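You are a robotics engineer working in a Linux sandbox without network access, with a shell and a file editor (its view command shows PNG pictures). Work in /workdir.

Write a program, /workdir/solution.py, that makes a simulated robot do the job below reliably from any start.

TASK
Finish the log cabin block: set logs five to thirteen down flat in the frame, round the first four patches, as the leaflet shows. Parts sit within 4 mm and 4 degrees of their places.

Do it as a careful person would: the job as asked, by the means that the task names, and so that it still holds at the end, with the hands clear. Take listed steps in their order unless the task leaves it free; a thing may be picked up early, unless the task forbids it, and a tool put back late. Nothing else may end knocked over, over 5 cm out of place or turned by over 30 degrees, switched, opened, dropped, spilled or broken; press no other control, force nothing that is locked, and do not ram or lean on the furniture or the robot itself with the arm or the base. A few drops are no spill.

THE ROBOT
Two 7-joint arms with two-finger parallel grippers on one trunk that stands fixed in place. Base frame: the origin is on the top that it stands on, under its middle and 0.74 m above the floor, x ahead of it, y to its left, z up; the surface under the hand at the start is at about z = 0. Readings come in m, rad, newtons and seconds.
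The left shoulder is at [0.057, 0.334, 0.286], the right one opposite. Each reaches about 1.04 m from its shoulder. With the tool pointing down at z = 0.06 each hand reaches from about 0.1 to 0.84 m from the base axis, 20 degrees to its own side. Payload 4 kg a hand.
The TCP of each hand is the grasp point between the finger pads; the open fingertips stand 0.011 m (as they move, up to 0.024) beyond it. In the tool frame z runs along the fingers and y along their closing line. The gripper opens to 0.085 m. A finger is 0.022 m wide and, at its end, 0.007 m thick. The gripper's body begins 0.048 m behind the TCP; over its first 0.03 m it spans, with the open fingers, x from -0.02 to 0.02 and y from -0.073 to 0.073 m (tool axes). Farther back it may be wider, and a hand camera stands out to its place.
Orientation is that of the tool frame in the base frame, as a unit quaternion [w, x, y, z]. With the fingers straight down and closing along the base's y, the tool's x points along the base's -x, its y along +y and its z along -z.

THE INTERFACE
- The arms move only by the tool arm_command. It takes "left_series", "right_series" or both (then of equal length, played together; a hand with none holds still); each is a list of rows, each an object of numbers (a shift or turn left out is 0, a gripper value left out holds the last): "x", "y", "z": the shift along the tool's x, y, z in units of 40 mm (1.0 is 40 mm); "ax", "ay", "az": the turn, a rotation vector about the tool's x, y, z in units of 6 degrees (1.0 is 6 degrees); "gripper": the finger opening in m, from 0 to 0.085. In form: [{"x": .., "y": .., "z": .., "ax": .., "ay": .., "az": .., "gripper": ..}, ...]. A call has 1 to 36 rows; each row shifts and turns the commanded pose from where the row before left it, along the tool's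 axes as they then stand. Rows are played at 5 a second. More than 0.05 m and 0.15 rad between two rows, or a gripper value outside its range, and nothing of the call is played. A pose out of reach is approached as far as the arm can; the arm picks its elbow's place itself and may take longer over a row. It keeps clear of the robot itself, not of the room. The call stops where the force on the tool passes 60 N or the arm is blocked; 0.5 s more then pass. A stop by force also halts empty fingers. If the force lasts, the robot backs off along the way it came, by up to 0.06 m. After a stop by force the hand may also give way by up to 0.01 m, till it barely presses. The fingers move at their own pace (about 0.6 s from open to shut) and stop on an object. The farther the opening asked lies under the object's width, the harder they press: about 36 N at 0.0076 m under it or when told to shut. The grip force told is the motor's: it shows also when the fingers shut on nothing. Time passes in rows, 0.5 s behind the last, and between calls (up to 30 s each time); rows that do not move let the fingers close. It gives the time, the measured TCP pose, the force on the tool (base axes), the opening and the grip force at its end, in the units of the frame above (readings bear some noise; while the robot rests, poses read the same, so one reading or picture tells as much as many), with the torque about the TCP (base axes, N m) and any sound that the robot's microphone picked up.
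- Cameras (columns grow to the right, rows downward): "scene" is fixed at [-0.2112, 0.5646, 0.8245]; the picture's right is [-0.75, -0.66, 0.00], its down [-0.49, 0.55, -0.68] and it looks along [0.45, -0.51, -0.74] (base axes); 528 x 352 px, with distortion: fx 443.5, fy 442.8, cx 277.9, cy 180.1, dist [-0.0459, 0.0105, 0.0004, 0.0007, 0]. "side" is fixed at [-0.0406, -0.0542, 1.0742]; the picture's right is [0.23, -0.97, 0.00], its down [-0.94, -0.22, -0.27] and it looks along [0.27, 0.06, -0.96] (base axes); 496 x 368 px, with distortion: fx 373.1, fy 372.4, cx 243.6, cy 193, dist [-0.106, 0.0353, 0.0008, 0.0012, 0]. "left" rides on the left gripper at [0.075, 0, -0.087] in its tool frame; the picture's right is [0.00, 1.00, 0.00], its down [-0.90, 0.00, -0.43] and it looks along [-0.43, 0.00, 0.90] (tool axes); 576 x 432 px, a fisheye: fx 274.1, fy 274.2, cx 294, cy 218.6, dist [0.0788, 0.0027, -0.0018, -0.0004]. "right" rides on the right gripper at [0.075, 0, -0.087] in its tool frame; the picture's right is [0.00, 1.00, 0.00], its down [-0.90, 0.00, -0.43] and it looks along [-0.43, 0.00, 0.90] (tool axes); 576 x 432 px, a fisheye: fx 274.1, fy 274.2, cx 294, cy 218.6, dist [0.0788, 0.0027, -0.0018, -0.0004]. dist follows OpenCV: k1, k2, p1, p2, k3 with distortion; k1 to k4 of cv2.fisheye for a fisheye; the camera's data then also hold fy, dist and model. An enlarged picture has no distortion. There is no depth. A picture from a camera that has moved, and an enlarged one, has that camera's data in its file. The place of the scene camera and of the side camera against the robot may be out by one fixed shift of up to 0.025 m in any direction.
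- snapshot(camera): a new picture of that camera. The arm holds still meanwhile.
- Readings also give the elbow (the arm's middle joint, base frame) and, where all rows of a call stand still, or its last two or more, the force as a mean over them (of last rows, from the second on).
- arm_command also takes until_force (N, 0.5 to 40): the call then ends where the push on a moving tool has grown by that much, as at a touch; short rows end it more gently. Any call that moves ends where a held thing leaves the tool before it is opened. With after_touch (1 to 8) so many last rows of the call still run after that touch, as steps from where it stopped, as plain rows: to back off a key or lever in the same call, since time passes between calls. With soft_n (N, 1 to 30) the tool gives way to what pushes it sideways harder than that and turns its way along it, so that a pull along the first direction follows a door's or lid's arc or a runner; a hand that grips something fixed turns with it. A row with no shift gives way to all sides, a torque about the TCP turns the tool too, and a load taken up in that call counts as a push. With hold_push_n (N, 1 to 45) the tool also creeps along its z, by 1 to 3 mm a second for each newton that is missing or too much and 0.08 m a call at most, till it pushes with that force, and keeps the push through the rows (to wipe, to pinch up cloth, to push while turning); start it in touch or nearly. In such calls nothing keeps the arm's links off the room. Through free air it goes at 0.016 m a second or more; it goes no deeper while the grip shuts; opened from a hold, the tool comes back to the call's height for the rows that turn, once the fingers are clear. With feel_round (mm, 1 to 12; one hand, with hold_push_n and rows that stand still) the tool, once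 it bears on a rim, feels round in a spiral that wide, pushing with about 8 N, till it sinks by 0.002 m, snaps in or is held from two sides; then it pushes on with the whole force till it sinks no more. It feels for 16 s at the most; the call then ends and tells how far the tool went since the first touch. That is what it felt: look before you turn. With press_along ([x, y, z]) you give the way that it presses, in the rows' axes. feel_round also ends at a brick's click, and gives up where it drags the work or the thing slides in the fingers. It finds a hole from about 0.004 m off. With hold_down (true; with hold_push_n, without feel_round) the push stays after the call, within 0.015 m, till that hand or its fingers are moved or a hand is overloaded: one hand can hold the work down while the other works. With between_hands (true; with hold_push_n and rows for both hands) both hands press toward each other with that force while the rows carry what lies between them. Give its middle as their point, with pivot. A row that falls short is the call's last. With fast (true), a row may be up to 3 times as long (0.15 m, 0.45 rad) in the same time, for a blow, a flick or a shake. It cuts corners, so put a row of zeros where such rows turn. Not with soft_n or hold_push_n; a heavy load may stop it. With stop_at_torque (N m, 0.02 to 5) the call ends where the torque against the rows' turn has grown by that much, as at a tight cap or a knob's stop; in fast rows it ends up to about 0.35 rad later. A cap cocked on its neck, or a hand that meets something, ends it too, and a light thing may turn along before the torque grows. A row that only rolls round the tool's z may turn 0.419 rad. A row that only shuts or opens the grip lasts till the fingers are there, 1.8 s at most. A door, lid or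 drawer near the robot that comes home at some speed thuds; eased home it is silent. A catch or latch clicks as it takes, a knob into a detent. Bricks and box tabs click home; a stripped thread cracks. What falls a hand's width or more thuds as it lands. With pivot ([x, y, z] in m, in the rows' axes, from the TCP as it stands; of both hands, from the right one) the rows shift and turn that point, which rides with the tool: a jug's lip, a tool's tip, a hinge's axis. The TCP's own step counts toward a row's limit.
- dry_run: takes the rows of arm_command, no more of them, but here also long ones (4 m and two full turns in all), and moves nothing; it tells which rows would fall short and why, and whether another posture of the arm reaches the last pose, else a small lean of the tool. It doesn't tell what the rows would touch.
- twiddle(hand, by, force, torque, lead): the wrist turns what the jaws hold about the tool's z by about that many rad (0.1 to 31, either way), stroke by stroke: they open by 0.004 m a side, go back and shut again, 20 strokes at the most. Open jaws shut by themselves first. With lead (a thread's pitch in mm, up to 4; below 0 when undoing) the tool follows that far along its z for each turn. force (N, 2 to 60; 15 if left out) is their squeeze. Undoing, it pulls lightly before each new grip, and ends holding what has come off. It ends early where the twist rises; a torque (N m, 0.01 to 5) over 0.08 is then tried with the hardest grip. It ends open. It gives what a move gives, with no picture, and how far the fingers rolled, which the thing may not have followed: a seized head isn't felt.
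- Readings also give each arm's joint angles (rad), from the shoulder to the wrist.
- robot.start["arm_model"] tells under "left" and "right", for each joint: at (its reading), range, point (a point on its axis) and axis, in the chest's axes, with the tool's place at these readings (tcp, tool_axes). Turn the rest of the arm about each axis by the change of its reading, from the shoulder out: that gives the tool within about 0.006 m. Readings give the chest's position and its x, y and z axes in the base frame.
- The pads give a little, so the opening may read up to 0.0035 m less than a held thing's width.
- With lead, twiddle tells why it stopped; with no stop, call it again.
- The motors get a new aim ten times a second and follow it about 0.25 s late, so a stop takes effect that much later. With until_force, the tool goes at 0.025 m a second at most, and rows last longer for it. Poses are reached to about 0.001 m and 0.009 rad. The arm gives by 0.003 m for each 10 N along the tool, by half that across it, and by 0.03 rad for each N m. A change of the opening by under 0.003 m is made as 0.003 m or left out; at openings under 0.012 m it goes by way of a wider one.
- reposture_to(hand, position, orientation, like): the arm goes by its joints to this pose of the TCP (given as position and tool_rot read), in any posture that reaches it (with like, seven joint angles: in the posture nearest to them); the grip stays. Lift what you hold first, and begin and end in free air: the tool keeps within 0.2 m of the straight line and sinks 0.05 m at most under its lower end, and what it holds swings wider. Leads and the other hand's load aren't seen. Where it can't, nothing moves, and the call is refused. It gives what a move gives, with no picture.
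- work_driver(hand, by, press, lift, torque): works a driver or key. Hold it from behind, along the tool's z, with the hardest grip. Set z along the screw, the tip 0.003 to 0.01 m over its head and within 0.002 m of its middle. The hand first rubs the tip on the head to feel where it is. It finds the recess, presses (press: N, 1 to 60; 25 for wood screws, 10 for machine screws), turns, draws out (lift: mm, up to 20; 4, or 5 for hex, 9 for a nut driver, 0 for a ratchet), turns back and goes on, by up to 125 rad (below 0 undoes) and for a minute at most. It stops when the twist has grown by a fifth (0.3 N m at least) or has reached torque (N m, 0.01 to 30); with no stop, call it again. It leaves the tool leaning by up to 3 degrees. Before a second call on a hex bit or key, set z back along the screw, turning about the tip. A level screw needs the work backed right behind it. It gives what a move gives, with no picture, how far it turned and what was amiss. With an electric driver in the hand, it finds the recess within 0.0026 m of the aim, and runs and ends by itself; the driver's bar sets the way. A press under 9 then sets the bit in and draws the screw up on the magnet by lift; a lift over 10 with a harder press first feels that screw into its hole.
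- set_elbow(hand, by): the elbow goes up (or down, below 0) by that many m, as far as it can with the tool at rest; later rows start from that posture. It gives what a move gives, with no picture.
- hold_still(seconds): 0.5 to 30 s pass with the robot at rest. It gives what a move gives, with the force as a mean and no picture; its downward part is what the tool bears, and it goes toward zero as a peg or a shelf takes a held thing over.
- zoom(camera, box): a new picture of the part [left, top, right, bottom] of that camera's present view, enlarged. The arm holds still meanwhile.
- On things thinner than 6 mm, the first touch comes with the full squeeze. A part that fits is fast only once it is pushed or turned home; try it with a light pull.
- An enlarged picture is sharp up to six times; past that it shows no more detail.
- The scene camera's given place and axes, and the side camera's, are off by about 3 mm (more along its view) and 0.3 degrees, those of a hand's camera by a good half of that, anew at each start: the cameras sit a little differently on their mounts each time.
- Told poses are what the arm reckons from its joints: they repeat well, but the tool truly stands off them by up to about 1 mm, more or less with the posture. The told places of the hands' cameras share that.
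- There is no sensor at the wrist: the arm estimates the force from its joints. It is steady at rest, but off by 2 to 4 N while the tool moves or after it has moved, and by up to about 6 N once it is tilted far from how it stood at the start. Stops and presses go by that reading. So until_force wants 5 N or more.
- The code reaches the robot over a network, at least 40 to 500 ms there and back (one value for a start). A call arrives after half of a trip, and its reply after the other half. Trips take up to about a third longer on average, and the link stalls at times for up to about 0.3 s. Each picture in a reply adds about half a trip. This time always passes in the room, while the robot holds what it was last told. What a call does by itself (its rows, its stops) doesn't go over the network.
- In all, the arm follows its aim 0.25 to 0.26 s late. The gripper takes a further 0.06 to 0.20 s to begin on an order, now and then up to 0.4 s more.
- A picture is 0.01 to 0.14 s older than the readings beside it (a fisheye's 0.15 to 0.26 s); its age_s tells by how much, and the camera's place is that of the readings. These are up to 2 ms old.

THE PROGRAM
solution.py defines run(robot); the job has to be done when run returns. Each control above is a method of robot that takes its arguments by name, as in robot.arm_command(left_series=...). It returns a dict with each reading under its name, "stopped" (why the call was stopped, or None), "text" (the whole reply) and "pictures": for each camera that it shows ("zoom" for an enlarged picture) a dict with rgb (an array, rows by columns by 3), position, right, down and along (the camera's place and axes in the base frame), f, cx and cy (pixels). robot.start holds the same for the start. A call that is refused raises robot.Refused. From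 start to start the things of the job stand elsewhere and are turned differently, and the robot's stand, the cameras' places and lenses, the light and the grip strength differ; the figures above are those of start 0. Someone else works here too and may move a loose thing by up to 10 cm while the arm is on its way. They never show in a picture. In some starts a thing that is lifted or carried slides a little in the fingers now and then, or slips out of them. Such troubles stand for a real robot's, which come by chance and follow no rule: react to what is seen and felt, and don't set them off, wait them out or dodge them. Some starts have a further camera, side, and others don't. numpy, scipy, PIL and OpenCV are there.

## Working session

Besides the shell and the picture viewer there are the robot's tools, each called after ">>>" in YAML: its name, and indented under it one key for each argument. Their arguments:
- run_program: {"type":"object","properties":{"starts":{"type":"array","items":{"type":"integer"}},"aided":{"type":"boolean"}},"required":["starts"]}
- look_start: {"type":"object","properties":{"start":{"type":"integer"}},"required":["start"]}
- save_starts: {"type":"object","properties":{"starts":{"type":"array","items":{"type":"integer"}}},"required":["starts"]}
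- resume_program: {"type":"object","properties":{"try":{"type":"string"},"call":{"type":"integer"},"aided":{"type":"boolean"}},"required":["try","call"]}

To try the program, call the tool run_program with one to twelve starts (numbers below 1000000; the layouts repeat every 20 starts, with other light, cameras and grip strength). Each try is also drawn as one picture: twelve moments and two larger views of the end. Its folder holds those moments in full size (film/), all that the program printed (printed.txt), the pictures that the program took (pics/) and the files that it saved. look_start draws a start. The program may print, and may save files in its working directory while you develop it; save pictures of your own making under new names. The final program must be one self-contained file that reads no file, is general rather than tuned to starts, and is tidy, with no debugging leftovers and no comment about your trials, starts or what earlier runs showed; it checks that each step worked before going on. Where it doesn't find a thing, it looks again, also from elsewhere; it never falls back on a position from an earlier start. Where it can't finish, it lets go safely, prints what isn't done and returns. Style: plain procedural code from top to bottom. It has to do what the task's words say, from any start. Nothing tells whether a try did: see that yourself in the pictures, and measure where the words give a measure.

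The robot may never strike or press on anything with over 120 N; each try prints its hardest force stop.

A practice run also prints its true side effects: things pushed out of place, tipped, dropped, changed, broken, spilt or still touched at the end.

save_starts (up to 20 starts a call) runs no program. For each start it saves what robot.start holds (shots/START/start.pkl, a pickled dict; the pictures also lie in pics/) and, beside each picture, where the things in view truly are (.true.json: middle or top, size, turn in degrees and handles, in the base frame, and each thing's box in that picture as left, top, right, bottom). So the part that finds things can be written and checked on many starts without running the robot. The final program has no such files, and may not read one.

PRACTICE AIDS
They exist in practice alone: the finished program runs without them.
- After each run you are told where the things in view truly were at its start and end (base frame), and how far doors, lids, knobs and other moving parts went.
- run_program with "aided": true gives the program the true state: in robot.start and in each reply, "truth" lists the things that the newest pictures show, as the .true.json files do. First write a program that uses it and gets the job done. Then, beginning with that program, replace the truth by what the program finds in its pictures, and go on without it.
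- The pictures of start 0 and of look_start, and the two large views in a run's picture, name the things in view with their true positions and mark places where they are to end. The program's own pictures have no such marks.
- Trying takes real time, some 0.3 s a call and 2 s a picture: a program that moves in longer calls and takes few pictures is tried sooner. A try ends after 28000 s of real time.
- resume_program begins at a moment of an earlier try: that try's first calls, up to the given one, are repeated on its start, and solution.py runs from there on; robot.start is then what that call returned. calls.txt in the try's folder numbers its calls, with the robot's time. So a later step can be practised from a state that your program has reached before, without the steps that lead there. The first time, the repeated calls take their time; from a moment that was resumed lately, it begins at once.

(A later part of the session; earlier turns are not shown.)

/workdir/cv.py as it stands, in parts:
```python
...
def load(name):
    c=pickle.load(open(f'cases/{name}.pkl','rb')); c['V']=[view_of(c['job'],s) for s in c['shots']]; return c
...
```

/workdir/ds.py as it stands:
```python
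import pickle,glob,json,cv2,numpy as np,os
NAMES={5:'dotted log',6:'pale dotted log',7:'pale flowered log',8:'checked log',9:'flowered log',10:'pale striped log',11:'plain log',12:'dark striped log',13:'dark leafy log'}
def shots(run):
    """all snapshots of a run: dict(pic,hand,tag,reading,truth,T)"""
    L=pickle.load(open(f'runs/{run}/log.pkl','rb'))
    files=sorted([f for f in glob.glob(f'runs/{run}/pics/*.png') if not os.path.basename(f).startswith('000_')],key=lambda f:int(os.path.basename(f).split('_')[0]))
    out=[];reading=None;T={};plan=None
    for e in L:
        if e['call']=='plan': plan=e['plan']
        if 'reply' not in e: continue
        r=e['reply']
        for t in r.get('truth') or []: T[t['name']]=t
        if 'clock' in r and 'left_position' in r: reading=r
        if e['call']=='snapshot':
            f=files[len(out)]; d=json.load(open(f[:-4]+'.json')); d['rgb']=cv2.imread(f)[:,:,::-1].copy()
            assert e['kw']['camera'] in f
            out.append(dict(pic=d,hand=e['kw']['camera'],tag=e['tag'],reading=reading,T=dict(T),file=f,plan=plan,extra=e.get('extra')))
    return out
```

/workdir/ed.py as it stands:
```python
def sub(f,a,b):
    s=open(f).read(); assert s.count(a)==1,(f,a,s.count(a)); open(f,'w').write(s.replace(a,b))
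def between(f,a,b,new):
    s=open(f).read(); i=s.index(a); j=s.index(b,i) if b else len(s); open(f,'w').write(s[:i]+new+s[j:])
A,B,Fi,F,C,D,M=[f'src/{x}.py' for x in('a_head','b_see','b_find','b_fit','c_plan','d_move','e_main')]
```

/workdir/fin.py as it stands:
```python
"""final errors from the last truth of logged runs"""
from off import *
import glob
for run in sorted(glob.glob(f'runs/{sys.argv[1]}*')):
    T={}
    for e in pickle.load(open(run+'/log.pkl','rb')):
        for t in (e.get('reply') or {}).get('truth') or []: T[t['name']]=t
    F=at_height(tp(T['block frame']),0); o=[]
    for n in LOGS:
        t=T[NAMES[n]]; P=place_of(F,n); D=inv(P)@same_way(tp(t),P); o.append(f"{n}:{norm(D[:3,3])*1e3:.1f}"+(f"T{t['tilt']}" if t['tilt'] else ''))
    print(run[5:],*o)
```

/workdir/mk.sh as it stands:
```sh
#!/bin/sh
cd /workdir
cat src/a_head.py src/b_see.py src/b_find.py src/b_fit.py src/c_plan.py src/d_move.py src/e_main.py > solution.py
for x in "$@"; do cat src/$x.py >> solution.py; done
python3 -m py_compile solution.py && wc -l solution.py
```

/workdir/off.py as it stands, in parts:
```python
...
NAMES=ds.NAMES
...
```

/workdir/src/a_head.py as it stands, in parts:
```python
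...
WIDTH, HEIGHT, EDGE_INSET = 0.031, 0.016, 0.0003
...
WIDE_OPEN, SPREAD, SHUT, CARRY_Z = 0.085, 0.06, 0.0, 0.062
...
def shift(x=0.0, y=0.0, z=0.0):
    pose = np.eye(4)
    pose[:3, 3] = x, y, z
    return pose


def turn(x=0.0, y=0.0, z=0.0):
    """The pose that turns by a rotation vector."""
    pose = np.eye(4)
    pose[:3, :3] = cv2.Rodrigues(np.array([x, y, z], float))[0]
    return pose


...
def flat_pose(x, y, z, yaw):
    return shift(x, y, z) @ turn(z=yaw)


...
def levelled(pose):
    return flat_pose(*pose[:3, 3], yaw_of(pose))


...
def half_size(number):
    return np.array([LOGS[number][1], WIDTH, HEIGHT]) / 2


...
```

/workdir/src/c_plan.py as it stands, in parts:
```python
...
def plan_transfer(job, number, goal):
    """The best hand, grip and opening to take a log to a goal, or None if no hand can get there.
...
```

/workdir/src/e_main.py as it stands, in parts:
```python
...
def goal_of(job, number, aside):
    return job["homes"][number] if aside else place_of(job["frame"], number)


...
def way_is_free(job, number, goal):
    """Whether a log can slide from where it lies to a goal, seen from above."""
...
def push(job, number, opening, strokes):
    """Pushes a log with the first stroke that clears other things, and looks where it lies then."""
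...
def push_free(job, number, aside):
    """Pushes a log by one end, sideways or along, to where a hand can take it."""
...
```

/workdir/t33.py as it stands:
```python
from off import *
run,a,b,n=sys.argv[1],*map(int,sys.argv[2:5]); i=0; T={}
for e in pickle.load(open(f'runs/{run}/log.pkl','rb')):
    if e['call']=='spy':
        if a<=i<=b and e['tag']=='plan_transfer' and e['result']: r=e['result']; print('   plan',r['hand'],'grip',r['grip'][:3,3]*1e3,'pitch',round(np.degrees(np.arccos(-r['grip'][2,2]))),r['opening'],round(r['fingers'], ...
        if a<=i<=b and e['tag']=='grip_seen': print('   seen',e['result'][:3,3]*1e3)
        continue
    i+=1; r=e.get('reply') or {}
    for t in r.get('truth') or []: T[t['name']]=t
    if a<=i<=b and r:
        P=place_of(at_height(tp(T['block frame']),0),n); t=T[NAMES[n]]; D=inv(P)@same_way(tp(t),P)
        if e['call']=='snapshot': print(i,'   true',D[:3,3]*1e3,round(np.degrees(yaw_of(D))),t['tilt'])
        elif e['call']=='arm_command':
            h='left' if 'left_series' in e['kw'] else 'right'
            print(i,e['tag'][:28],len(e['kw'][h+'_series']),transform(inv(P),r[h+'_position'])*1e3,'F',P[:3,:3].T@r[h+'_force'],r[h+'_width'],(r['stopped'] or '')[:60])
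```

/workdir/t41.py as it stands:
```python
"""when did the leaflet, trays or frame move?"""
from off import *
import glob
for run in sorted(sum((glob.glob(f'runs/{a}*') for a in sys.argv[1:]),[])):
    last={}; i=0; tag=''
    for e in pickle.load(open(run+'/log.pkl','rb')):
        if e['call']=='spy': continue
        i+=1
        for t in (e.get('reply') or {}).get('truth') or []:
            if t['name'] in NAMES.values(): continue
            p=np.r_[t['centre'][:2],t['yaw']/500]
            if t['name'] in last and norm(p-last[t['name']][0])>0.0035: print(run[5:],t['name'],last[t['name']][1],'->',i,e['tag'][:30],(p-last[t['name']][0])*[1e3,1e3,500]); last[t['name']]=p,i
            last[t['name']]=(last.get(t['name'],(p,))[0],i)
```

>>> run_program:
  starts: [66,67,68,69,70,71]
  aided: true

```text
start 66: the program ran to its end; ended at 1127 s after 485 calls; force stops 0; side effects: none; picture: runs/021_start66/film.png
truly, at the start (base frame, m): block frame middle [0.258, 0.068, 0.017], turned -97.0 degrees; pale flowered log middle [0.175, 0.366, 0.016], turned -88.0 degrees; dark striped log middle [0.237, 0.374, 0.016], turned -91.0 degrees; dotted log middle [0.299, 0.366, 0.016], turned -90.0 degrees; pale striped log middle [0.361, 0.374, 0.016], turned -92.0 degrees; checked log middle [0.566, 0.387, 0.008], turned 130.0 degrees; flowered log middle [0.19, -0.257, 0.016], turned -85.0 degrees; pale dotted log middle [0.251, -0.245, 0.016], turned -87.0 degrees; dark leafy log middle [0.314, -0.248, 0.016], turned -86.0 degrees; plain log middle [0.375, -0.236, 0.016], turned -88.0 degrees; log cabin leaflet middle [0.576, 0.062, 0.133], turned -88.0 degrees; teal log tray middle [0.282, -0.247, 0.006], turned -86.0 degrees;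 blue log tray middle [0.299, 0.37, 0.006], turned -90.0 degrees
truly, at the end (base frame, m): block frame middle [0.258, 0.068, 0.017], turned -97.0 degrees; pale flowered log middle [0.25, 0.136, 0.026], turned 173.0 degrees; dark striped log middle [0.357, 0.072, 0.026], turned -97.0 degrees; dotted log middle [0.255, 0.033, 0.026], turned 173.0 degrees; pale striped log middle [0.161, 0.079, 0.026], turned -97.0 degrees; checked log middle [0.326, 0.076, 0.026], turned 84.0 degrees; flowered log middle [0.25, 0.002, 0.026], turned -7.0 degrees; pale dotted log middle [0.192, 0.076, 0.026], turned -96.0 degrees; dark leafy log middle [0.246, -0.03, 0.026], turned -7.0 degrees; plain log middle [0.254, 0.168, 0.026], turned -7.0 degrees
log 5 was moved
real 1422

start 67: the program ran to its end; ended at 886 s after 410 calls; force stops 0; side effects: none; picture: runs/021_start67/film.png
truly, at the start (base frame, m): block frame middle [0.3, 0.014, 0.017], turned -95.0 degrees; pale flowered log middle [0.086, 0.198, 0.008], turned -112.0 degrees; dark striped log middle [0.237, 0.324, 0.016], turned -91.0 degrees; dotted log middle [0.293, 0.274, 0.016], turned 102.0 degrees; pale striped log middle [0.361, 0.324, 0.016], turned -92.0 degrees; checked log middle [0.6, 0.357, 0.008], turned 103.0 degrees; flowered log middle [0.198, -0.331, 0.016], turned -89.0 degrees; pale dotted log middle [0.261, -0.324, 0.016], turned -91.0 degrees; dark leafy log middle [0.322, -0.332, 0.016], turned -90.0 degrees; plain log middle [0.385, -0.325, 0.016], turned -92.0 degrees; log cabin leaflet middle [0.576, 0.038, 0.133], turned -87.0 degrees; blue log tray middle [0.299, 0.32, 0.006], turned -90.0 degrees; teal log tray middle [0.292, -0.328, 0.006], turned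 -90.0 degrees
truly, at the end (base frame, m): block frame middle [0.3, 0.014, 0.017], turned -95.0 degrees; pale flowered log middle [0.29, 0.082, 0.026], turned 175.0 degrees; dark striped log middle [0.399, 0.021, 0.026], turned -95.0 degrees; dotted log middle [0.297, -0.02, 0.026], turned -5.0 degrees; pale striped log middle [0.202, 0.023, 0.026], turned -95.0 degrees; checked log middle [0.367, 0.024, 0.026], turned 85.0 degrees; flowered log middle [0.294, -0.052, 0.026], turned -5.0 degrees; pale dotted log middle [0.234, 0.02, 0.026], turned -95.0 degrees; dark leafy log middle [0.291, -0.084, 0.026], turned -5.0 degrees; plain log middle [0.292, 0.113, 0.026], turned -5.0 degrees
log 13 was moved
real 1121

start 68: the program ran to its end; ended at 866 s after 407 calls; force stops 0; side effects: none; picture: runs/021_start68/film.png
truly, at the start (base frame, m): block frame middle [0.348, 0.071, 0.017], turned -96.0 degrees; pale flowered log middle [0.134, 0.218, 0.008], turned 71.0 degrees; dark striped log middle [0.287, 0.374, 0.016], turned -91.0 degrees; dotted log middle [0.349, 0.366, 0.016], turned -89.0 degrees; pale striped log middle [0.411, 0.374, 0.016], turned -92.0 degrees; checked log middle [0.618, 0.386, 0.008], turned -124.0 degrees; flowered log middle [0.239, -0.241, 0.016], turned -88.0 degrees; pale dotted log middle [0.289, -0.273, 0.016], turned 96.0 degrees; dark leafy log middle [0.363, -0.239, 0.016], turned -89.0 degrees; plain log middle [0.425, -0.231, 0.016], turned -91.0 degrees; log cabin leaflet middle [0.63, 0.047, 0.133], turned -90.0 degrees; blue log tray middle [0.349, 0.37, 0.006], turned -90.0 degrees; teal log tray middle [0.332, -0.236, 0.006], turned -89.0 degrees
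truly, at the end (base frame, m): block frame middle [0.348, 0.071, 0.017], turned -96.0 degrees; pale flowered log middle [0.34, 0.138, 0.026], turned -5.0 degrees; dark striped log middle [0.448, 0.076, 0.026], turned -96.0 degrees; dotted log middle [0.344, 0.036, 0.026], turned 174.0 degrees; pale striped log middle [0.251, 0.08, 0.026], turned -96.0 degrees; checked log middle [0.416, 0.079, 0.026], turned -96.0 degrees; flowered log middle [0.341, 0.005, 0.026], turned -6.0 degrees; pale dotted log middle [0.282, 0.078, 0.026], turned 84.0 degrees; dark leafy log middle [0.338, -0.028, 0.026], turned -6.0 degrees; plain log middle [0.342, 0.169, 0.026], turned -5.0 degrees
real 1126

start 69: the program ran to its end; ended at 949 s after 450 calls; force stops 0; side effects: none; picture: runs/021_start69/film.png
truly, at the start (base frame, m): block frame middle [0.277, 0.12, 0.017], turned -3.0 degrees; pale flowered log middle [0.156, 0.434, 0.016], turned -86.0 degrees; dark striped log middle [0.218, 0.445, 0.016], turned -88.0 degrees; dotted log middle [0.28, 0.44, 0.016], turned -87.0 degrees; pale striped log middle [0.448, 0.158, 0.008], turned -90.0 degrees; checked log middle [0.404, 0.445, 0.016], turned -86.0 degrees; flowered log middle [0.467, -0.201, 0.008], turned -94.0 degrees; pale dotted log middle [0.258, -0.165, 0.016], turned -91.0 degrees; dark leafy log middle [0.32, -0.172, 0.016], turned -89.0 degrees; plain log middle [0.382, -0.164, 0.016], turned -92.0 degrees; blue log tray middle [0.28, 0.444, 0.006], turned -87.0 degrees; teal log tray middle [0.289, -0.168, 0.006], turned -90.0 degrees; log cabin leaflet middle [0.582, 0.138, 0.133], turned -91.0 degrees
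truly, at the end (base frame, m): block frame middle [0.277, 0.12, 0.017], turned -3.0 degrees; pale flowered log middle [0.21, 0.108, 0.026], turned 87.0 degrees; dark striped log middle [0.267, 0.219, 0.026], turned 176.0 degrees; dotted log middle [0.311, 0.118, 0.026], turned -93.0 degrees; pale striped log middle [0.272, 0.022, 0.026], turned 176.0 degrees; checked log middle [0.265, 0.187, 0.026], turned 176.0 degrees; flowered log middle [0.344, 0.116, 0.026], turned -93.0 degrees; pale dotted log middle [0.273, 0.054, 0.026], turned -4.0 degrees; dark leafy log middle [0.375, 0.114, 0.026], turned -93.0 degrees; plain log middle [0.178, 0.11, 0.026], turned -94.0 degrees
log 11 did not come up
real 1234

start 70: the program ran to its end; ended at 766 s after 393 calls; force stops 0; side effects: none; picture: runs/021_start70/film.png
truly, at the start (base frame, m): block frame middle [0.356, -0.132, 0.017], turned -89.0 degrees; pale flowered log middle [0.138, 0.172, 0.008], turned 86.0 degrees; dark striped log middle [0.286, 0.161, 0.016], turned -88.0 degrees; dotted log middle [0.34, 0.116, 0.016], turned -94.0 degrees; pale striped log middle [0.41, 0.168, 0.016], turned -89.0 degrees; checked log middle [0.472, 0.163, 0.016], turned -86.0 degrees; flowered log middle [0.085, -0.155, 0.008], turned 75.0 degrees; pale dotted log middle [0.318, -0.426, 0.016], turned -91.0 degrees; dark leafy log middle [0.38, -0.434, 0.016], turned -89.0 degrees; plain log middle [0.442, -0.426, 0.016], turned -92.0 degrees; teal log tray middle [0.349, -0.43, 0.006], turned -90.0 degrees; log cabin leaflet middle [0.629, -0.13, 0.133], turned -90.0 degrees; blue log tray middle [0.348, 0.161, 0.006], turned -87.0 degrees
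truly, at the end (base frame, m): block frame middle [0.356, -0.132, 0.017], turned -89.0 degrees; pale flowered log middle [0.34, -0.065, 0.026], turned 1.0 degrees; dark striped log middle [0.454, -0.115, 0.026], turned -89.0 degrees; dotted log middle [0.357, -0.166, 0.026], turned -179.0 degrees; pale striped log middle [0.258, -0.134, 0.026], turned -89.0 degrees; checked log middle [0.422, -0.116, 0.026], turned -90.0 degrees; flowered log middle [0.358, -0.198, 0.026], turned -180.0 degrees; pale dotted log middle [0.289, -0.133, 0.026], turned -90.0 degrees; dark leafy log middle [0.357, -0.231, 0.026], turned 1.0 degrees; plain log middle [0.338, -0.034, 0.026], turned 1.0 degrees
real 996

start 71: the program ran to its end; ended at 804 s after 416 calls; force stops 0; side effects: none; picture: runs/021_start71/film.png
truly, at the start (base frame, m): block frame middle [0.357, -0.028, 0.017], turned -82.0 degrees; pale flowered log middle [0.442, 0.289, 0.016], turned -100.0 degrees; dark striped log middle [0.317, 0.332, 0.016], turned -89.0 degrees; dotted log middle [0.38, 0.326, 0.016], turned -88.0 degrees; pale striped log middle [0.143, 0.265, 0.008], turned 89.0 degrees; checked log middle [0.504, 0.329, 0.016], turned -87.0 degrees; flowered log middle [0.125, -0.108, 0.008], turned -66.0 degrees; pale dotted log middle [0.318, -0.326, 0.016], turned -91.0 degrees; dark leafy log middle [0.38, -0.334, 0.016], turned -89.0 degrees; plain log middle [0.442, -0.326, 0.016], turned -92.0 degrees; log cabin leaflet middle [0.631, -0.038, 0.133], turned -90.0 degrees; blue log tray middle [0.38, 0.33, 0.006], turned -88.0 degrees; teal log tray middle [0.349, -0.33, 0.006], turned -90.0 degrees
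truly, at the end (base frame, m): block frame middle [0.357, -0.028, 0.017], turned -82.0 degrees; pale flowered log middle [0.332, 0.036, 0.026], turned -172.0 degrees; dark striped log middle [0.452, 0.002, 0.026], turned -82.0 degrees; dotted log middle [0.361, -0.063, 0.026], turned -172.0 degrees; pale striped log middle [0.26, -0.042, 0.026], turned 98.0 degrees; checked log middle [0.42, -0.004, 0.026], turned -82.0 degrees; flowered log middle [0.367, -0.094, 0.026], turned 8.0 degrees; pale dotted log middle [0.291, -0.038, 0.026], turned -82.0 degrees; dark leafy log middle [0.371, -0.126, 0.026], turned 8.0 degrees; plain log middle [0.327, 0.066, 0.026], turned 8.0 degrees
real 1123
```

```bash
cd /workdir; python3 fin.py 020; python3 t41.py 020
```

```text
(no output)
```

```bash
cd /workdir && python3 fin.py 021; python3 t41.py 021; cat > ev4.py <<'E'
"""per run: logs that needed more than the plain routine"""
import sys,glob,pickle,itertools
for run in sorted(glob.glob(f'runs/{sys.argv[1]}*')):
    D={};i=0
    for e in pickle.load(open(run+'/log.pkl','rb')):
        if e['call']=='spy': continue
        i+=1; n,tag=e['tag'].split(' ',1); top=tag.split('<')[-1]; r=e.get('reply') or {}
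        a=[top[:5]]
        if 'refused' in e: a.append(f'REFUSED{i}')
        if r.get('stopped') and 'slide' not in tag: a.append(('SLIP' if 'left the tool' in r['stopped'] else 'STOP:'+tag[:7])+str(i))
        if 'out of reach' in r.get('text',''): a.append(f'REACH{i}')
        if e['call']=='set_elbow': a.append('elbow')
        L=D.setdefault(n,[])
        for x in a:
            if not L or L[-1].rstrip('0123456789@')!=x: L.append(x+(f'@{i}' if x in('slide','push_','toppl') else ''))
    print(run[9:],{n:' '.join(L) for n,L in D.items() if n!='None' and L!=['seek','appro','trans'] or n=='None' and L!=['calib','park']and L!=['calib']})
E
python3 ev4.py 021; python3 ev4.py 019
```

```text
021_start66 5:1.3 6:0.2 7:0.4 8:0.4 9:0.2 10:1.2 11:0.4 12:0.6 13:0.3
021_start67 5:0.8 6:0.5 7:0.2 8:0.8 9:0.5 10:0.4 11:0.8 12:0.5 13:0.4
021_start68 5:0.5 6:0.3 7:1.3 8:0.8 9:0.3 10:1.5 11:1.6 12:0.7 13:1.2
021_start69 5:0.9 6:0.8 7:0.6 8:0.6 9:0.6 10:0.3 11:0.7 12:0.7 13:0.9
021_start70 5:1.0 6:0.4 7:1.2 8:1.1 9:1.1 10:0.5 11:0.4 12:0.6 13:0.9
021_start71 5:1.0 6:0.7 7:0.2 8:1.3 9:0.7 10:0.5 11:1.4 12:0.6 13:0.6
start66 {'5': 'surve calib seek appro trans appro push_@73 appro push_@89 appro push_@105 appro trans REACH137 elbow trans', '7': 'seek appro trans REACH214 elbow trans appro slide@238', '11': 'seek appro trans REACH391 elbow trans', '13': 'seek appro trans REACH468 elbow trans'}
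start67 {'5': 'surve calib seek appro trans REACH68 elbow trans', '6': 'seek appro trans REACH107 elbow trans', '11': 'seek appro trans REACH298 elbow trans', '13': 'seek appro trans appro trans'}
start68 {'5': 'surve calib seek appro trans REACH68 elbow trans', '6': 'seek appro push_@95 appro trans REACH123 elbow trans', '13': 'seek appro trans REACH390 elbow trans'}
start69 {'5': 'surve calib seek appro trans', '6': 'seek appro trans REACH106 elbow trans', '7': 'seek appro trans REACH144 elbow trans REACH146 elbow trans', '8': 'seek appro trans REACH185 elbow trans', '9': 'seek appro push_@212 appro push_@230 appro trans', '10': 'seek appro trans REACH298 elbow trans', '11': 'seek appro trans SLIP332 trans appro trans', '12': 'seek appro trans REACH395 elbow trans'}
start70 {'5': 'surve calib seek appro trans REACH68 elbow trans', '7': 'seek appro trans REACH145 elbow trans', '9': 'seek appro trans REACH222 elbow trans', '11': 'seek appro trans REACH299 elbow trans', '13': 'seek appro trans REACH376 elbow trans'}
start71 {'5': 'surve calib seek appro trans', '7': 'seek appro trans REACH144 elbow trans', '9': 'seek appro trans appro slide@246', '11': 'seek appro trans REACH323 elbow trans'}
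start62 {'5': 'surve calib seek appro trans REACH68 elbow trans', '11': 'seek appro trans REACH307 elbow trans'}
start63 {'5': 'surve calib seek appro trans REACH68 elbow trans', '8': 'seek appro trans appro trans', '9': 'seek appro trans REACH240 elbow trans', '11': 'seek appro trans REACH317 elbow trans', '13': 'seek appro trans REACH394 elbow trans'}
start64 {'5': 'surve calib seek appro trans REACH68 elbow trans', '7': 'seek appro trans REACH145 elbow trans', '9': 'seek appro trans REACH302 elbow trans', '11': 'seek appro trans REACH379 elbow trans', '13': 'seek appro trans REACH456 elbow trans'}
start65 {'5': 'surve calib seek appro trans REACH68 elbow trans', '7': 'seek appro trans REACH145 elbow trans', '9': 'seek appro trans REACH222 elbow trans appro slide@248 appro', '11': 'seek appro trans REACH336 elbow trans'}
```

```bash
cd /workdir && cat > t49.py <<'E'
"""pictures and true poses (base frame) of log n between calls a and b"""
from off import *
run,n,a,b=sys.argv[1],*map(int,sys.argv[2:5]); i=0;k=-1;T={};ks=[];last=None
for e in pickle.load(open(f'runs/{run}/log.pkl','rb')):
    if e['call']=='spy':
        if a<=i<=b and e['tag']=='plan_transfer': r=e['result']; print('  plan',r and (r['hand'],round(r['fingers']*1e3,1),round(r['grip'][0,3]*1e3)),end='')
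        continue
    i+=1; r=e.get('reply') or {}; k+=e['call']=='snapshot'
    for t in r.get('truth') or []: T[t['name']]=t
    if a<=i<=b:
        t=T[NAMES[n]]; s=(t['centre'],t['yaw'],t['tilt'])
        if e['call']=='snapshot' and s!=last: print('\n',i,'p',k,e['tag'][:22],*s,end=''); last=s
        if r.get('stopped'): print('\n',i,e['tag'][:22],r['stopped'][:70],end='')
print()
E
python3 t49.py 021_start66 5 30 135; python3 t49.py 021_start69 9 200 260;python3 t49.py 021_start68 6 85 120; python3 ev3.py 021_start66 7;  python3 ev3.py 021_start71 9; python3 ev3.py 019_start65 9
```

```text
 33 p 7 None calibrate [0.299, 0.366, 0.016] -90.0 0  plan ('left', 3.0, 12)
 60 p 13 5 grasp<transfer [0.279, 0.419, 0.016] -88.0 0  plan ('left', np.float64(-6.5), 12)  plan ('left', np.float64(-6.6), -14)  plan ('left', np.float64(3.0), -22)  plan ('left', np.float64(-6.7), -26)  plan ('left', np.float64(-2.6), 26)  plan ('left', 3.0, 0)
 81 p 17 5 inspect<push<push_fr [0.281, 0.387, 0.016] -93.0 0  plan ('left', np.float64(-4.5), 4)  plan ('left', np.float64(-4.2), 2)  plan ('left', np.float64(-5.4), -6)  plan ('left', 3.0, -14)  plan ('left', 3.0, -8)  plan ('left', np.float64(-5.9), -18)
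 97 p 20 5 inspect<push<push_fr [0.282, 0.356, 0.016] -97.0 0  plan ('left', np.float64(0.1), 40)  plan ('left', np.float64(1.5), 32)  plan ('left', np.float64(-4.5), -26)  plan ('left', np.float64(2.8), -14)  plan ('left', 3.0, 12)  plan ('left', 2.0, 10)  plan ('right', np.float64(0.5), 45)
 115 p 23 5 inspect<push<push_fr [0.287, 0.392, 0.016] -97.0 0  plan ('left', np.float64(1.9), 22)
 134 p 27 5 transfer [0.286, 0.392, 0.062] -97.0 0

 204 p 42 9 survey<seek [0.467, -0.201, 0.008] -94.0 0  plan ('right', np.float64(0.2), 2)  plan ('right', np.float64(0.2), -12)  plan ('right', 2.0, -40)  plan ('right', np.float64(0.9), -10)  plan ('right', np.float64(0.0), 22)  plan ('right', np.float64(1.0), -2)  plan ('right', np.float64(1.7), -30)
 220 p 45 9 inspect<push<push_fr [0.468, -0.234, 0.008] -97.0 0  plan ('right', np.float64(0.2), -2)  plan ('right', np.float64(1.8), 20)  plan ('right', 2.0, -30)  plan ('right', np.float64(2.2), 0)  plan ('right', np.float64(1.2), 30)  plan ('right', 3.0, 20)  plan ('right', 3.0, 0)
 238 p 48 9 inspect<push<push_fr [0.473, -0.202, 0.008] -98.0 0  plan ('right', 2.0, 20)
 257 p 52 9 transfer [0.472, -0.202, 0.062] -98.0 0

 87 p 18 6 survey<seek [0.289, -0.273, 0.016] 96.0 0  plan ('left', np.float64(0.8), -14)  plan ('left', np.float64(-3.8), 2)  plan ('left', np.float64(1.2), 12)  plan ('left', 3.0, -16)  plan ('left', np.float64(2.9), 2)  plan ('left', np.float64(-5.8), 0)  plan ('left', np.float64(1.2), 32)
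 103 p 21 6 inspect<push<push_fr [0.294, -0.306, 0.016] 96.0 0  plan ('left', np.float64(1.5), 6)
 120 p 25 6 transfer [0.293, -0.306, 0.062] 96.0 0
021_start66
  7 Sv+Sk+G+In>[228p46]2,0,0 y-1 | Sl>[252p50]-0,-0,0 y-0 
021_start71
  9 Sv+Sk+G+In>[234p49]-0,2,0 y-1 | Sl>[260p53]-0,2,0 y-1 
019_start65
  9 Sv+Sk+G+In>[236p49]-2,2,0 y-1 | Sl>[262p53]-2,1,0 y-1 
```

```bash
cd /workdir && python3 - <<'E'
from ed import *
between(M,'def push_free','def topple','''def push_free(job, number, aside):
    """Pushes a log by one end to where a hand can take it best. A slanting push swings that end a little."""
    log, half, choices = job["logs"][number], half_size(number)[0], []
    ways = (0.03, 0), (0.03, 1), (0.03, -1), (0.06, 0), (0.06, 1), (0.06, -1), (0.1, 0), (0.14, 0)
    for (along, side), facing in itertools.product(ways, (0, np.pi)):
        swing = 0.22 * side * along
        goal = levelled(log @ turn(z=facing)) @ flat_pose(along, swing / 2, 0, -swing / (2 * half))
        if way_is_free(job, number, goal):
            plan = plan_transfer({**job, "logs": {**job["logs"], number: goal}}, number, goal_of(job, number, aside))
            end = levelled(log @ turn(z=facing) @ shift(-half, 0, 0.004 - HEIGHT / 2))
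            stroke = [end @ shift(-0.021), end @ shift(-0.009), end @ shift(along - 0.009, 0.013 * side + swing)]
            choices.append((min(plan["fingers"], 0.002) if plan else -1, stroke))
    push(job, number, SHUT, [stroke for _, stroke in sorted(choices, key=lambda choice: -choice[0])])


''')
E
./mk.sh x_log
```

```text
1423 solution.py
```

>>> run_program:
  starts: [72,73,74,75,76,77]
  aided: true

```text
start 72: the program ran to its end; ended at 853 s after 409 calls; force stops 0; side effects: none; picture: runs/022_start72/film.png
truly, at the start (base frame, m): block frame middle [0.37, -0.126, 0.017], turned 93.0 degrees; pale flowered log middle [0.049, 0.161, 0.008], turned -116.0 degrees; dark striped log middle [0.287, 0.174, 0.016], turned -91.0 degrees; dotted log middle [0.349, 0.166, 0.016], turned -89.0 degrees; pale striped log middle [0.411, 0.174, 0.016], turned -92.0 degrees; checked log middle [0.473, 0.166, 0.016], turned -89.0 degrees; flowered log middle [0.247, -0.427, 0.016], turned 85.0 degrees; pale dotted log middle [0.295, -0.45, 0.016], turned -101.0 degrees; dark leafy log middle [0.355, -0.468, 0.016], turned -99.0 degrees; plain log middle [0.418, -0.471, 0.016], turned -102.0 degrees; blue log tray middle [0.349, 0.17, 0.006], turned -90.0 degrees; log cabin leaflet middle [0.629, -0.147, 0.133], turned -89.0 degrees; teal log tray middle [0.325, -0.459, 0.006], turned -100.0 degrees
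truly, at the end (base frame, m): block frame middle [0.37, -0.126, 0.017], turned 93.0 degrees; pale flowered log middle [0.389, -0.192, 0.026], turned -177.0 degrees; dark striped log middle [0.272, -0.148, 0.026], turned -87.0 degrees; dotted log middle [0.368, -0.091, 0.026], turned -177.0 degrees; pale striped log middle [0.469, -0.121, 0.026], turned -87.0 degrees; checked log middle [0.304, -0.146, 0.026], turned -87.0 degrees; flowered log middle [0.367, -0.06, 0.026], turned -177.0 degrees; pale dotted log middle [0.436, -0.123, 0.026], turned -87.0 degrees; dark leafy log middle [0.364, -0.028, 0.026], turned 3.0 degrees; plain log middle [0.391, -0.224, 0.026], turned 3.0 degrees
log 9 was moved
real 1148

start 73: the program ran to its end; ended at 976 s after 435 calls; force stops 0; side effects: none; picture: runs/022_start73/film.png
truly, at the start (base frame, m): block frame middle [0.298, -0.037, 0.017], turned -86.0 degrees; pale flowered log middle [0.093, 0.206, 0.008], turned 41.0 degrees; dark striped log middle [0.287, 0.274, 0.016], turned -91.0 degrees; dotted log middle [0.349, 0.266, 0.016], turned -89.0 degrees; pale striped log middle [0.411, 0.274, 0.016], turned -92.0 degrees; checked log middle [0.473, 0.266, 0.016], turned -89.0 degrees; flowered log middle [0.246, -0.373, 0.016], turned -88.0 degrees; pale dotted log middle [0.308, -0.365, 0.016], turned -91.0 degrees; dark leafy log middle [0.37, -0.372, 0.016], turned -89.0 degrees; plain log middle [0.444, -0.379, 0.016], turned 74.0 degrees; log cabin leaflet middle [0.628, -0.058, 0.133], turned -87.0 degrees; blue log tray middle [0.349, 0.27, 0.006], turned -90.0 degrees; teal log tray middle [0.339, -0.368, 0.006], turned -90.0 degrees
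truly, at the end (base frame, m): block frame middle [0.298, -0.037, 0.017], turned -86.0 degrees; pale flowered log middle [0.277, 0.028, 0.026], turned 4.0 degrees; dark striped log middle [0.394, -0.012, 0.026], turned -85.0 degrees; dotted log middle [0.301, -0.071, 0.026], turned -176.0 degrees; pale striped log middle [0.199, -0.043, 0.026], turned -86.0 degrees; checked log middle [0.362, -0.016, 0.026], turned -86.0 degrees; flowered log middle [0.303, -0.103, 0.026], turned 4.0 degrees; pale dotted log middle [0.231, -0.042, 0.026], turned -86.0 degrees; dark leafy log middle [0.306, -0.134, 0.026], turned 4.0 degrees; plain log middle [0.274, 0.061, 0.026], turned -175.0 degrees
log 9 did not come up
log 12 did not get to its place
real 1390

start 74: the program ran to its end; ended at 911 s after 416 calls; force stops 0; side effects: none; picture: runs/022_start74/film.png
truly, at the start (base frame, m): block frame middle [0.368, -0.07, 0.017], turned -95.0 degrees; pale flowered log middle [0.11, 0.037, 0.008], turned 108.0 degrees; dark striped log middle [0.287, 0.224, 0.016], turned -91.0 degrees; dotted log middle [0.349, 0.216, 0.016], turned -89.0 degrees; pale striped log middle [0.411, 0.224, 0.016], turned -92.0 degrees; checked log middle [0.473, 0.216, 0.016], turned -89.0 degrees; flowered log middle [0.256, -0.37, 0.016], turned -92.0 degrees; pale dotted log middle [0.319, -0.366, 0.016], turned -95.0 degrees; dark leafy log middle [0.38, -0.378, 0.016], turned -93.0 degrees; plain log middle [0.442, -0.374, 0.016], turned -96.0 degrees; log cabin leaflet middle [0.63, -0.076, 0.133], turned -91.0 degrees; teal log tray middle [0.349, -0.372, 0.006], turned -94.0 degrees; blue log tray middle [0.349, 0.22, 0.006], turned -90.0 degrees
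truly, at the end (base frame, m): block frame middle [0.368, -0.07, 0.017], turned -95.0 degrees; pale flowered log middle [0.358, -0.002, 0.026], turned 175.0 degrees; dark striped log middle [0.466, -0.063, 0.026], turned -95.0 degrees; dotted log middle [0.364, -0.105, 0.026], turned 174.0 degrees; pale striped log middle [0.269, -0.061, 0.026], turned -95.0 degrees; checked log middle [0.435, -0.061, 0.026], turned -95.0 degrees; flowered log middle [0.361, -0.137, 0.026], turned -5.0 degrees; pale dotted log middle [0.301, -0.063, 0.026], turned -95.0 degrees; dark leafy log middle [0.358, -0.168, 0.026], turned -5.0 degrees; plain log middle [0.36, 0.03, 0.026], turned -5.0 degrees
real 1230

start 75: the program ran to its end; ended at 878 s after 391 calls; force stops 0; side effects: none; picture: runs/022_start75/film.png
truly, at the start (base frame, m): block frame middle [0.311, -0.122, 0.017], turned -92.0 degrees; pale flowered log middle [0.087, 0.197, 0.008], turned -103.0 degrees; dark striped log middle [0.287, 0.174, 0.016], turned -91.0 degrees; dotted log middle [0.349, 0.166, 0.016], turned -89.0 degrees; pale striped log middle [0.411, 0.174, 0.016], turned -92.0 degrees; checked log middle [0.573, 0.14, 0.008], turned -18.0 degrees; flowered log middle [0.236, -0.449, 0.016], turned -80.0 degrees; pale dotted log middle [0.296, -0.432, 0.016], turned -83.0 degrees; dark leafy log middle [0.359, -0.431, 0.016], turned -81.0 degrees; plain log middle [0.419, -0.415, 0.016], turned -84.0 degrees; log cabin leaflet middle [0.63, -0.121, 0.133], turned -91.0 degrees; teal log tray middle [0.328, -0.432, 0.006], turned -82.0 degrees; blue log tray middle [0.349, 0.17, 0.006], turned -90.0 degrees
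truly, at the end (base frame, m): block frame middle [0.311, -0.122, 0.017], turned -92.0 degrees; pale flowered log middle [0.298, -0.055, 0.026], turned 178.0 degrees; dark striped log middle [0.41, -0.11, 0.026], turned -92.0 degrees; dotted log middle [0.309, -0.157, 0.026], turned 177.0 degrees; pale striped log middle [0.213, -0.119, 0.026], turned -93.0 degrees; checked log middle [0.378, -0.108, 0.026], turned -92.0 degrees; flowered log middle [0.309, -0.188, 0.026], turned -2.0 degrees; pale dotted log middle [0.244, -0.12, 0.026], turned -93.0 degrees; dark leafy log middle [0.307, -0.22, 0.026], turned -2.0 degrees; plain log middle [0.299, -0.023, 0.026], turned -2.0 degrees
real 1232

start 76: the program ran to its end; ended at 852 s after 392 calls; force stops 0; side effects: none; picture: runs/022_start76/film.png
truly, at the start (base frame, m): block frame middle [0.368, -0.028, 0.017], turned -94.0 degrees; pale flowered log middle [0.211, 0.257, 0.016], turned -86.0 degrees; dark striped log middle [0.272, 0.268, 0.016], turned -89.0 degrees; dotted log middle [0.332, 0.306, 0.016], turned 94.0 degrees; pale striped log middle [0.395, 0.204, 0.016], turned 16.0 degrees; checked log middle [0.554, 0.343, 0.008], turned -108.0 degrees; flowered log middle [0.233, -0.352, 0.016], turned -92.0 degrees; pale dotted log middle [0.295, -0.348, 0.016], turned -95.0 degrees; dark leafy log middle [0.357, -0.36, 0.016], turned -93.0 degrees; plain log middle [0.419, -0.356, 0.016], turned -96.0 degrees; teal log tray middle [0.326, -0.354, 0.006], turned -94.0 degrees; log cabin leaflet middle [0.63, -0.053, 0.133], turned -90.0 degrees; blue log tray middle [0.334, 0.266, 0.006], turned -88.0 degrees
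truly, at the end (base frame, m): block frame middle [0.368, -0.028, 0.017], turned -94.0 degrees; pale flowered log middle [0.356, 0.04, 0.026], turned 176.0 degrees; dark striped log middle [0.467, -0.019, 0.026], turned -94.0 degrees; dotted log middle [0.366, -0.062, 0.026], turned -4.0 degrees; pale striped log middle [0.27, -0.02, 0.026], turned -94.0 degrees; checked log middle [0.435, -0.017, 0.026], turned -94.0 degrees; flowered log middle [0.364, -0.094, 0.026], turned -4.0 degrees; pale dotted log middle [0.301, -0.023, 0.026], turned -94.0 degrees; dark leafy log middle [0.361, -0.125, 0.026], turned -4.0 degrees; plain log middle [0.359, 0.072, 0.026], turned -4.0 degrees
real 1134

start 77: the program ran to its end; ended at 856 s after 441 calls; force stops 0; side effects: none; picture: runs/022_start77/film.png
truly, at the start (base frame, m): block frame middle [0.349, -0.043, 0.017], turned -89.0 degrees; pale flowered log middle [0.164, 0.182, 0.008], turned 78.0 degrees; dark striped log middle [0.287, 0.295, 0.016], turned -90.0 degrees; dotted log middle [0.349, 0.288, 0.016], turned -89.0 degrees; pale striped log middle [0.434, 0.255, 0.016], turned 102.0 degrees; checked log middle [0.236, 0.267, 0.016], turned -93.0 degrees; flowered log middle [0.245, -0.338, 0.016], turned -102.0 degrees; pale dotted log middle [0.307, -0.344, 0.016], turned -104.0 degrees; dark leafy log middle [0.366, -0.367, 0.016], turned -103.0 degrees; plain log middle [0.428, -0.373, 0.016], turned -105.0 degrees; teal log tray middle [0.337, -0.356, 0.006], turned -103.0 degrees; log cabin leaflet middle [0.629, -0.03, 0.133], turned -90.0 degrees; blue log tray middle [0.349, 0.292, 0.006], turned -89.0 degrees
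truly, at the end (base frame, m): block frame middle [0.349, -0.043, 0.017], turned -89.0 degrees; pale flowered log middle [0.332, 0.024, 0.026], turned 1.0 degrees; dark striped log middle [0.446, -0.024, 0.026], turned -89.0 degrees; dotted log middle [0.35, -0.077, 0.026], turned -179.0 degrees; pale striped log middle [0.251, -0.045, 0.026], turned 91.0 degrees; checked log middle [0.415, -0.025, 0.026], turned -89.0 degrees; flowered log middle [0.35, -0.108, 0.026], turned -179.0 degrees; pale dotted log middle [0.282, -0.044, 0.026], turned -89.0 degrees; dark leafy log middle [0.351, -0.141, 0.026], turned 2.0 degrees; plain log middle [0.331, 0.056, 0.026], turned 1.0 degrees
log 11 did not get to its place
log 11 did not come up
real 1281
```

```bash
cd /workdir; python3 - <<'E'
from ed import *
sub('ev4.py',"if 'out of reach' in r.get('text',''):","if 'out of reach' in r.get('text','') and e['call']!='set_elbow':")
sub('ev4.py',"        if e['call']=='set_elbow': a.append('elbow')\n","")
sub('ev4.py',"top=tag.split('<')[-1];","top=tag.split('<')[-1]; top='seek' if n=='5' and top in('survey','calibrate') else top;")
E
python3 fin.py 022; python3 t41.py 022; python3 ev4.py 022
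```

```text
022_start72 5:0.2 6:0.8 7:0.4 8:0.7 9:0.8 10:0.7 11:0.6 12:1.1 13:0.9
022_start73 5:1.0 6:0.6 7:0.6 8:1.5 9:0.6 10:1.2 11:1.6 12:2.5 13:1.6
022_start74 5:1.0 6:1.3 7:0.2 8:1.3 9:1.3 10:1.1 11:0.9 12:1.4 13:1.4
022_start75 5:0.8 6:0.5 7:0.6 8:0.5 9:0.7 10:0.6 11:0.5 12:0.5 13:0.7
022_start76 5:0.9 6:0.6 7:0.9 8:0.7 9:0.8 10:1.1 11:0.7 12:0.3 13:1.2
022_start77 5:1.0 6:0.4 7:0.6 8:1.0 9:1.7 10:0.5 11:1.0 12:1.8 13:0.5
start72 {'9': 'seek appro trans appro trans'}
start73 {'9': 'seek appro trans SLIP215 trans appro trans', '12': 'seek appro trans SLIP354 trans appro trans'}
start74 {'9': 'seek appro trans appro slide@245'}
start75 {}
start76 {}
start77 {'11': 'seek appro trans SLIP293 trans appro trans SLIP318 trans appro trans'}
```

```bash
cd /workdir && ls runs | tail -4 && ./mk.sh x_log && LIM=6 python3 ev3.py 022_start73 9 12 && python3 ev3.py 022_start77 11 && python3 ev3.py 022_start74 9
```

```text
022_start74
022_start75
022_start76
022_start77
1423 solution.py
022_start73
  9 Sv+Sk+G+SLIP>[223p47]75,265,-10 y88 | G+In>[254p53]-0,-1,0 y-0 
  12 Sv+Sk+G+SLIP>[362p76]-262,-65,-9 y-5 T1 | G+In>[394p82]-2,-1,0 y1 
022_start77
  11 Sv+Sk>[282p60]89,-430,-10 y74 FIT2/0/t0 | G+SLIP>[301p64]113,-294,2 y-70 T7 FIT3/0/t7 | >[310p66]113,-294,2 y-70 T7 FIT3/0/t6 | G+SLIP>[326p69]111,-294,2 y-69 T7 FIT3/0/t7 | >[335p71]111,-294,2 y-69 T7 FIT3/0/t7 ...
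022_start74
  9 Sv+Sk+G+In>[235p49]5,0,0 y-1 | Sl>[259p53]0,2,0 y-0 
```

>>> run_program:
  starts: [78,79,80,81]
  aided: true

```text
start 78: the program ran to its end; ended at 914 s after 434 calls; force stops 0; side effects: none; picture: runs/023_start78/film.png
truly, at the start (base frame, m): block frame middle [0.349, -0.113, 0.017], turned -90.0 degrees; pale flowered log middle [0.091, 0.187, 0.008], turned -108.0 degrees; dark striped log middle [0.287, 0.174, 0.016], turned -91.0 degrees; dotted log middle [0.349, 0.166, 0.016], turned -89.0 degrees; pale striped log middle [0.411, 0.174, 0.016], turned -92.0 degrees; checked log middle [0.473, 0.166, 0.016], turned -89.0 degrees; flowered log middle [0.246, -0.432, 0.016], turned -86.0 degrees; pale dotted log middle [0.307, -0.42, 0.016], turned -88.0 degrees; dark leafy log middle [0.37, -0.425, 0.016], turned -87.0 degrees; plain log middle [0.431, -0.414, 0.016], turned -89.0 degrees; blue log tray middle [0.349, 0.17, 0.006], turned -90.0 degrees; teal log tray middle [0.339, -0.423, 0.006], turned -87.0 degrees; log cabin leaflet middle [0.632, -0.127, 0.133], turned -89.0 degrees
truly, at the end (base frame, m): block frame middle [0.349, -0.113, 0.017], turned -90.0 degrees; pale flowered log middle [0.333, -0.047, 0.026], turned -179.0 degrees; dark striped log middle [0.447, -0.097, 0.026], turned -90.0 degrees; dotted log middle [0.349, -0.148, 0.026], turned -180.0 degrees; pale striped log middle [0.25, -0.114, 0.026], turned -90.0 degrees; checked log middle [0.416, -0.098, 0.026], turned -90.0 degrees; flowered log middle [0.349, -0.18, 0.026], turned 0.0 degrees; pale dotted log middle [0.282, -0.114, 0.026], turned -89.0 degrees; dark leafy log middle [0.349, -0.212, 0.026],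 turned 0.0 degrees; plain log middle [0.332, -0.015, 0.026], turned 0.0 degrees
log 7 was moved
real 1443

start 79: the program ran to its end; ended at 797 s after 410 calls; force stops 0; side effects: none; picture: runs/023_start79/film.png
truly, at the start (base frame, m): block frame middle [0.366, -0.036, 0.017], turned -95.0 degrees; pale flowered log middle [0.076, 0.168, 0.008], turned -123.0 degrees; dark striped log middle [0.243, 0.261, 0.016], turned 106.0 degrees; dotted log middle [0.349, 0.266, 0.016], turned -89.0 degrees; pale striped log middle [0.411, 0.274, 0.016], turned -92.0 degrees; checked log middle [0.468, 0.316, 0.016], turned 99.0 degrees; flowered log middle [0.235, -0.387, 0.016], turned -81.0 degrees; pale dotted log middle [0.295, -0.371, 0.016], turned -83.0 degrees; dark leafy log middle [0.358, -0.37, 0.016], turned -82.0 degrees; plain log middle [0.418, -0.354, 0.016], turned -84.0 degrees; blue log tray middle [0.349, 0.27, 0.006], turned -90.0 degrees; log cabin leaflet middle [0.625, -0.05, 0.133], turned -91.0 degrees; teal log tray middle [0.326, -0.37, 0.006], turned -82.0 degrees
truly, at the end (base frame, m): block frame middle [0.366, -0.036, 0.017], turned -95.0 degrees; pale flowered log middle [0.356, 0.031, 0.026], turned 175.0 degrees; dark striped log middle [0.466, -0.029, 0.026], turned 85.0 degrees; dotted log middle [0.363, -0.07, 0.026], turned 175.0 degrees; pale striped log middle [0.268, -0.029, 0.026], turned -95.0 degrees; checked log middle [0.434, -0.026, 0.026], turned 85.0 degrees; flowered log middle [0.359, -0.102, 0.026], turned -5.0 degrees; pale dotted log middle [0.3, -0.031, 0.026], turned -95.0 degrees; dark leafy log middle [0.357, -0.134, 0.026], turned -5.0 degrees; plain log middle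 [0.358, 0.063, 0.026], turned -5.0 degrees
log 12 did not come up
real 1325

start 80: the program ran to its end; ended at 851 s after 390 calls; force stops 0; side effects: none; picture: runs/023_start80/film.png
truly, at the start (base frame, m): block frame middle [0.314, 0.064, 0.017], turned -88.0 degrees; pale flowered log middle [0.225, 0.366, 0.016], turned -88.0 degrees; dark striped log middle [0.287, 0.374, 0.016], turned -91.0 degrees; dotted log middle [0.349, 0.366, 0.016], turned -89.0 degrees; pale striped log middle [0.412, 0.338, 0.016], turned -85.0 degrees; checked log middle [0.475, 0.412, 0.016], turned 97.0 degrees; flowered log middle [0.194, -0.281, 0.016], turned 105.0 degrees; pale dotted log middle [0.292, -0.276, 0.016], turned -76.0 degrees; dark leafy log middle [0.354, -0.267, 0.016], turned -74.0 degrees; plain log middle [0.412, -0.243, 0.016], turned -77.0 degrees; log cabin leaflet middle [0.633, 0.015, 0.133], turned -90.0 degrees; teal log tray middle [0.323, -0.272, 0.006], turned -75.0 degrees; blue log tray middle [0.349, 0.37, 0.006], turned -90.0 degrees
truly, at the end (base frame, m): block frame middle [0.314, 0.064, 0.017], turned -88.0 degrees; pale flowered log middle [0.297, 0.13, 0.026], turned -178.0 degrees; dark striped log middle [0.412, 0.084, 0.026], turned -88.0 degrees; dotted log middle [0.315, 0.03, 0.026], turned -178.0 degrees; pale striped log middle [0.217, 0.06, 0.026], turned -88.0 degrees; checked log middle [0.38, 0.082, 0.026], turned 92.0 degrees; flowered log middle [0.317, -0.002, 0.026], turned -178.0 degrees; pale dotted log middle [0.248, 0.062, 0.026], turned -88.0 degrees; dark leafy log middle [0.317, -0.035, 0.026], turned 2.0 degrees; plain log middle [0.295, 0.161, 0.026], turned 2.0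 degrees
real 1365

start 81: the program ran to its end; ended at 884 s after 391 calls; force stops 0; side effects: none; picture: runs/023_start81/film.png
truly, at the start (base frame, m): block frame middle [0.351, -0.049, 0.017], turned -90.0 degrees; pale flowered log middle [0.13, 0.019, 0.008], turned -131.0 degrees; dark striped log middle [0.256, 0.294, 0.016], turned -91.0 degrees; dotted log middle [0.339, 0.227, 0.016], turned 86.0 degrees; pale striped log middle [0.411, 0.274, 0.016], turned -92.0 degrees; checked log middle [0.473, 0.266, 0.016], turned -89.0 degrees; flowered log middle [0.253, -0.343, 0.016], turned -86.0 degrees; pale dotted log middle [0.314, -0.332, 0.016], turned -89.0 degrees; dark leafy log middle [0.377, -0.338, 0.016], turned -87.0 degrees; plain log middle [0.438, -0.327, 0.016], turned -90.0 degrees; teal log tray middle [0.346, -0.335, 0.006], turned -88.0 degrees; blue log tray middle [0.349, 0.27, 0.006], turned -90.0 degrees; log cabin leaflet middle [0.634, -0.003, 0.133], turned -90.0 degrees
truly, at the end (base frame, m): block frame middle [0.351, -0.049, 0.017], turned -90.0 degrees; pale flowered log middle [0.336, 0.018, 0.026], turned 179.0 degrees; dark striped log middle [0.45, -0.033, 0.026], turned -91.0 degrees; dotted log middle [0.352, -0.083, 0.026], turned 0.0 degrees; pale striped log middle [0.253, -0.048, 0.026], turned -91.0 degrees; checked log middle [0.418, -0.033, 0.026], turned -91.0 degrees; flowered log middle [0.351, -0.115, 0.026], turned -1.0 degrees; pale dotted log middle [0.285, -0.048, 0.026], turned -90.0 degrees; dark leafy log middle [0.351, -0.146, 0.026], turned 0.0 degrees; plain log middle [0.337, 0.05, 0.026], turned 0.0 degrees
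real 1372
```

```bash
cd /workdir; python3 fin.py 023; python3 t41.py 023; python3 ev4.py 023; python3 t33.py 022_start74 215 235 9 | cut -c1-150
```

```text
023_start78 5:0.1 6:1.0 7:0.7 8:0.9 9:0.3 10:1.2 11:1.2 12:0.4 13:0.6
023_start79 5:0.8 6:0.9 7:0.8 8:0.2 9:1.3 10:1.6 11:0.8 12:0.6 13:0.4
023_start80 5:0.9 6:0.7 7:1.2 8:0.2 9:0.9 10:1.5 11:0.8 12:0.7 13:0.8
023_start81 5:1.3 6:1.2 7:0.9 8:0.3 9:0.7 10:1.1 11:2.0 12:0.6 13:1.4
start78 {'7': 'seek appro trans appro trans appro slide@187'}
start79 {'12': 'seek appro trans SLIP331 trans appro trans'}
start80 {}
start81 {}
215 9 grasp<transfer 1 [ 86.88 223.07  10.7 ] F [0.58 2.56 1.1 ] 0.0308 
216 9 grasp<transfer 5 [ 87.28 223.01  57.2 ] F [-1.04  1.62  0.1 ] 0.0308 
218    true [ 85.43 241.92  36.  ] -87 0
   seen [17.9  -0.   20.95]
219 9 carry<line_up<transfer 12 [ 30.85 131.44  57.1 ] F [-0.49  0.96 -0.5 ] 0.0308 
220 9 carry<line_up<transfer 12 [19.32  0.44 56.8 ] F [-0.6   1.15 -0.6 ] 0.0308 
223    true [ 0.14  0.57 34.  ] -1 1
   seen [25.63  0.   24.28]
224 9 set_in<transfer 2 [26.51  5.49 47.  ] F [0.09 1.21 0.4 ] 0.0308 
225 9 set_in<transfer 6 [26.82 -0.31 34.1 ] F [0.38 1.44 0.  ] 0.0308 
226 9 set_in<transfer 1 [26.88  0.1  34.3 ] F [0.16 1.62 0.2 ] 0.034 
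227 9 set_in<transfer 1 [26.88  0.1  34.3 ] F [0.28 1.43 0.2 ] 0.0429 
228 9 let_go<transfer 4 [ 26.76   0.29 119.2 ] F [0.03 1.91 0.1 ] 0.0429 
229 9 inspect<transfer 1 [ 27.5   -0.15 118.9 ] F [0.38 1.44 0.1 ] 0.0853 
230 9 inspect<transfer 2 [ 26.1  -44.94 118.9 ] F [0.22 0.92 0.  ] 0.0853 
232    true [5.21 0.01 0.  ] -1 0
233 9 inspect<transfer 4 [ 27.28  44.9  118.5 ] F [-0.49  1.06  0.5 ] 0.0853 
235    true [5.21 0.01 0.  ] -1 0
   plan left grip [ 0.   -0.   18.58] pitch 0 0.043 -0.0065
```

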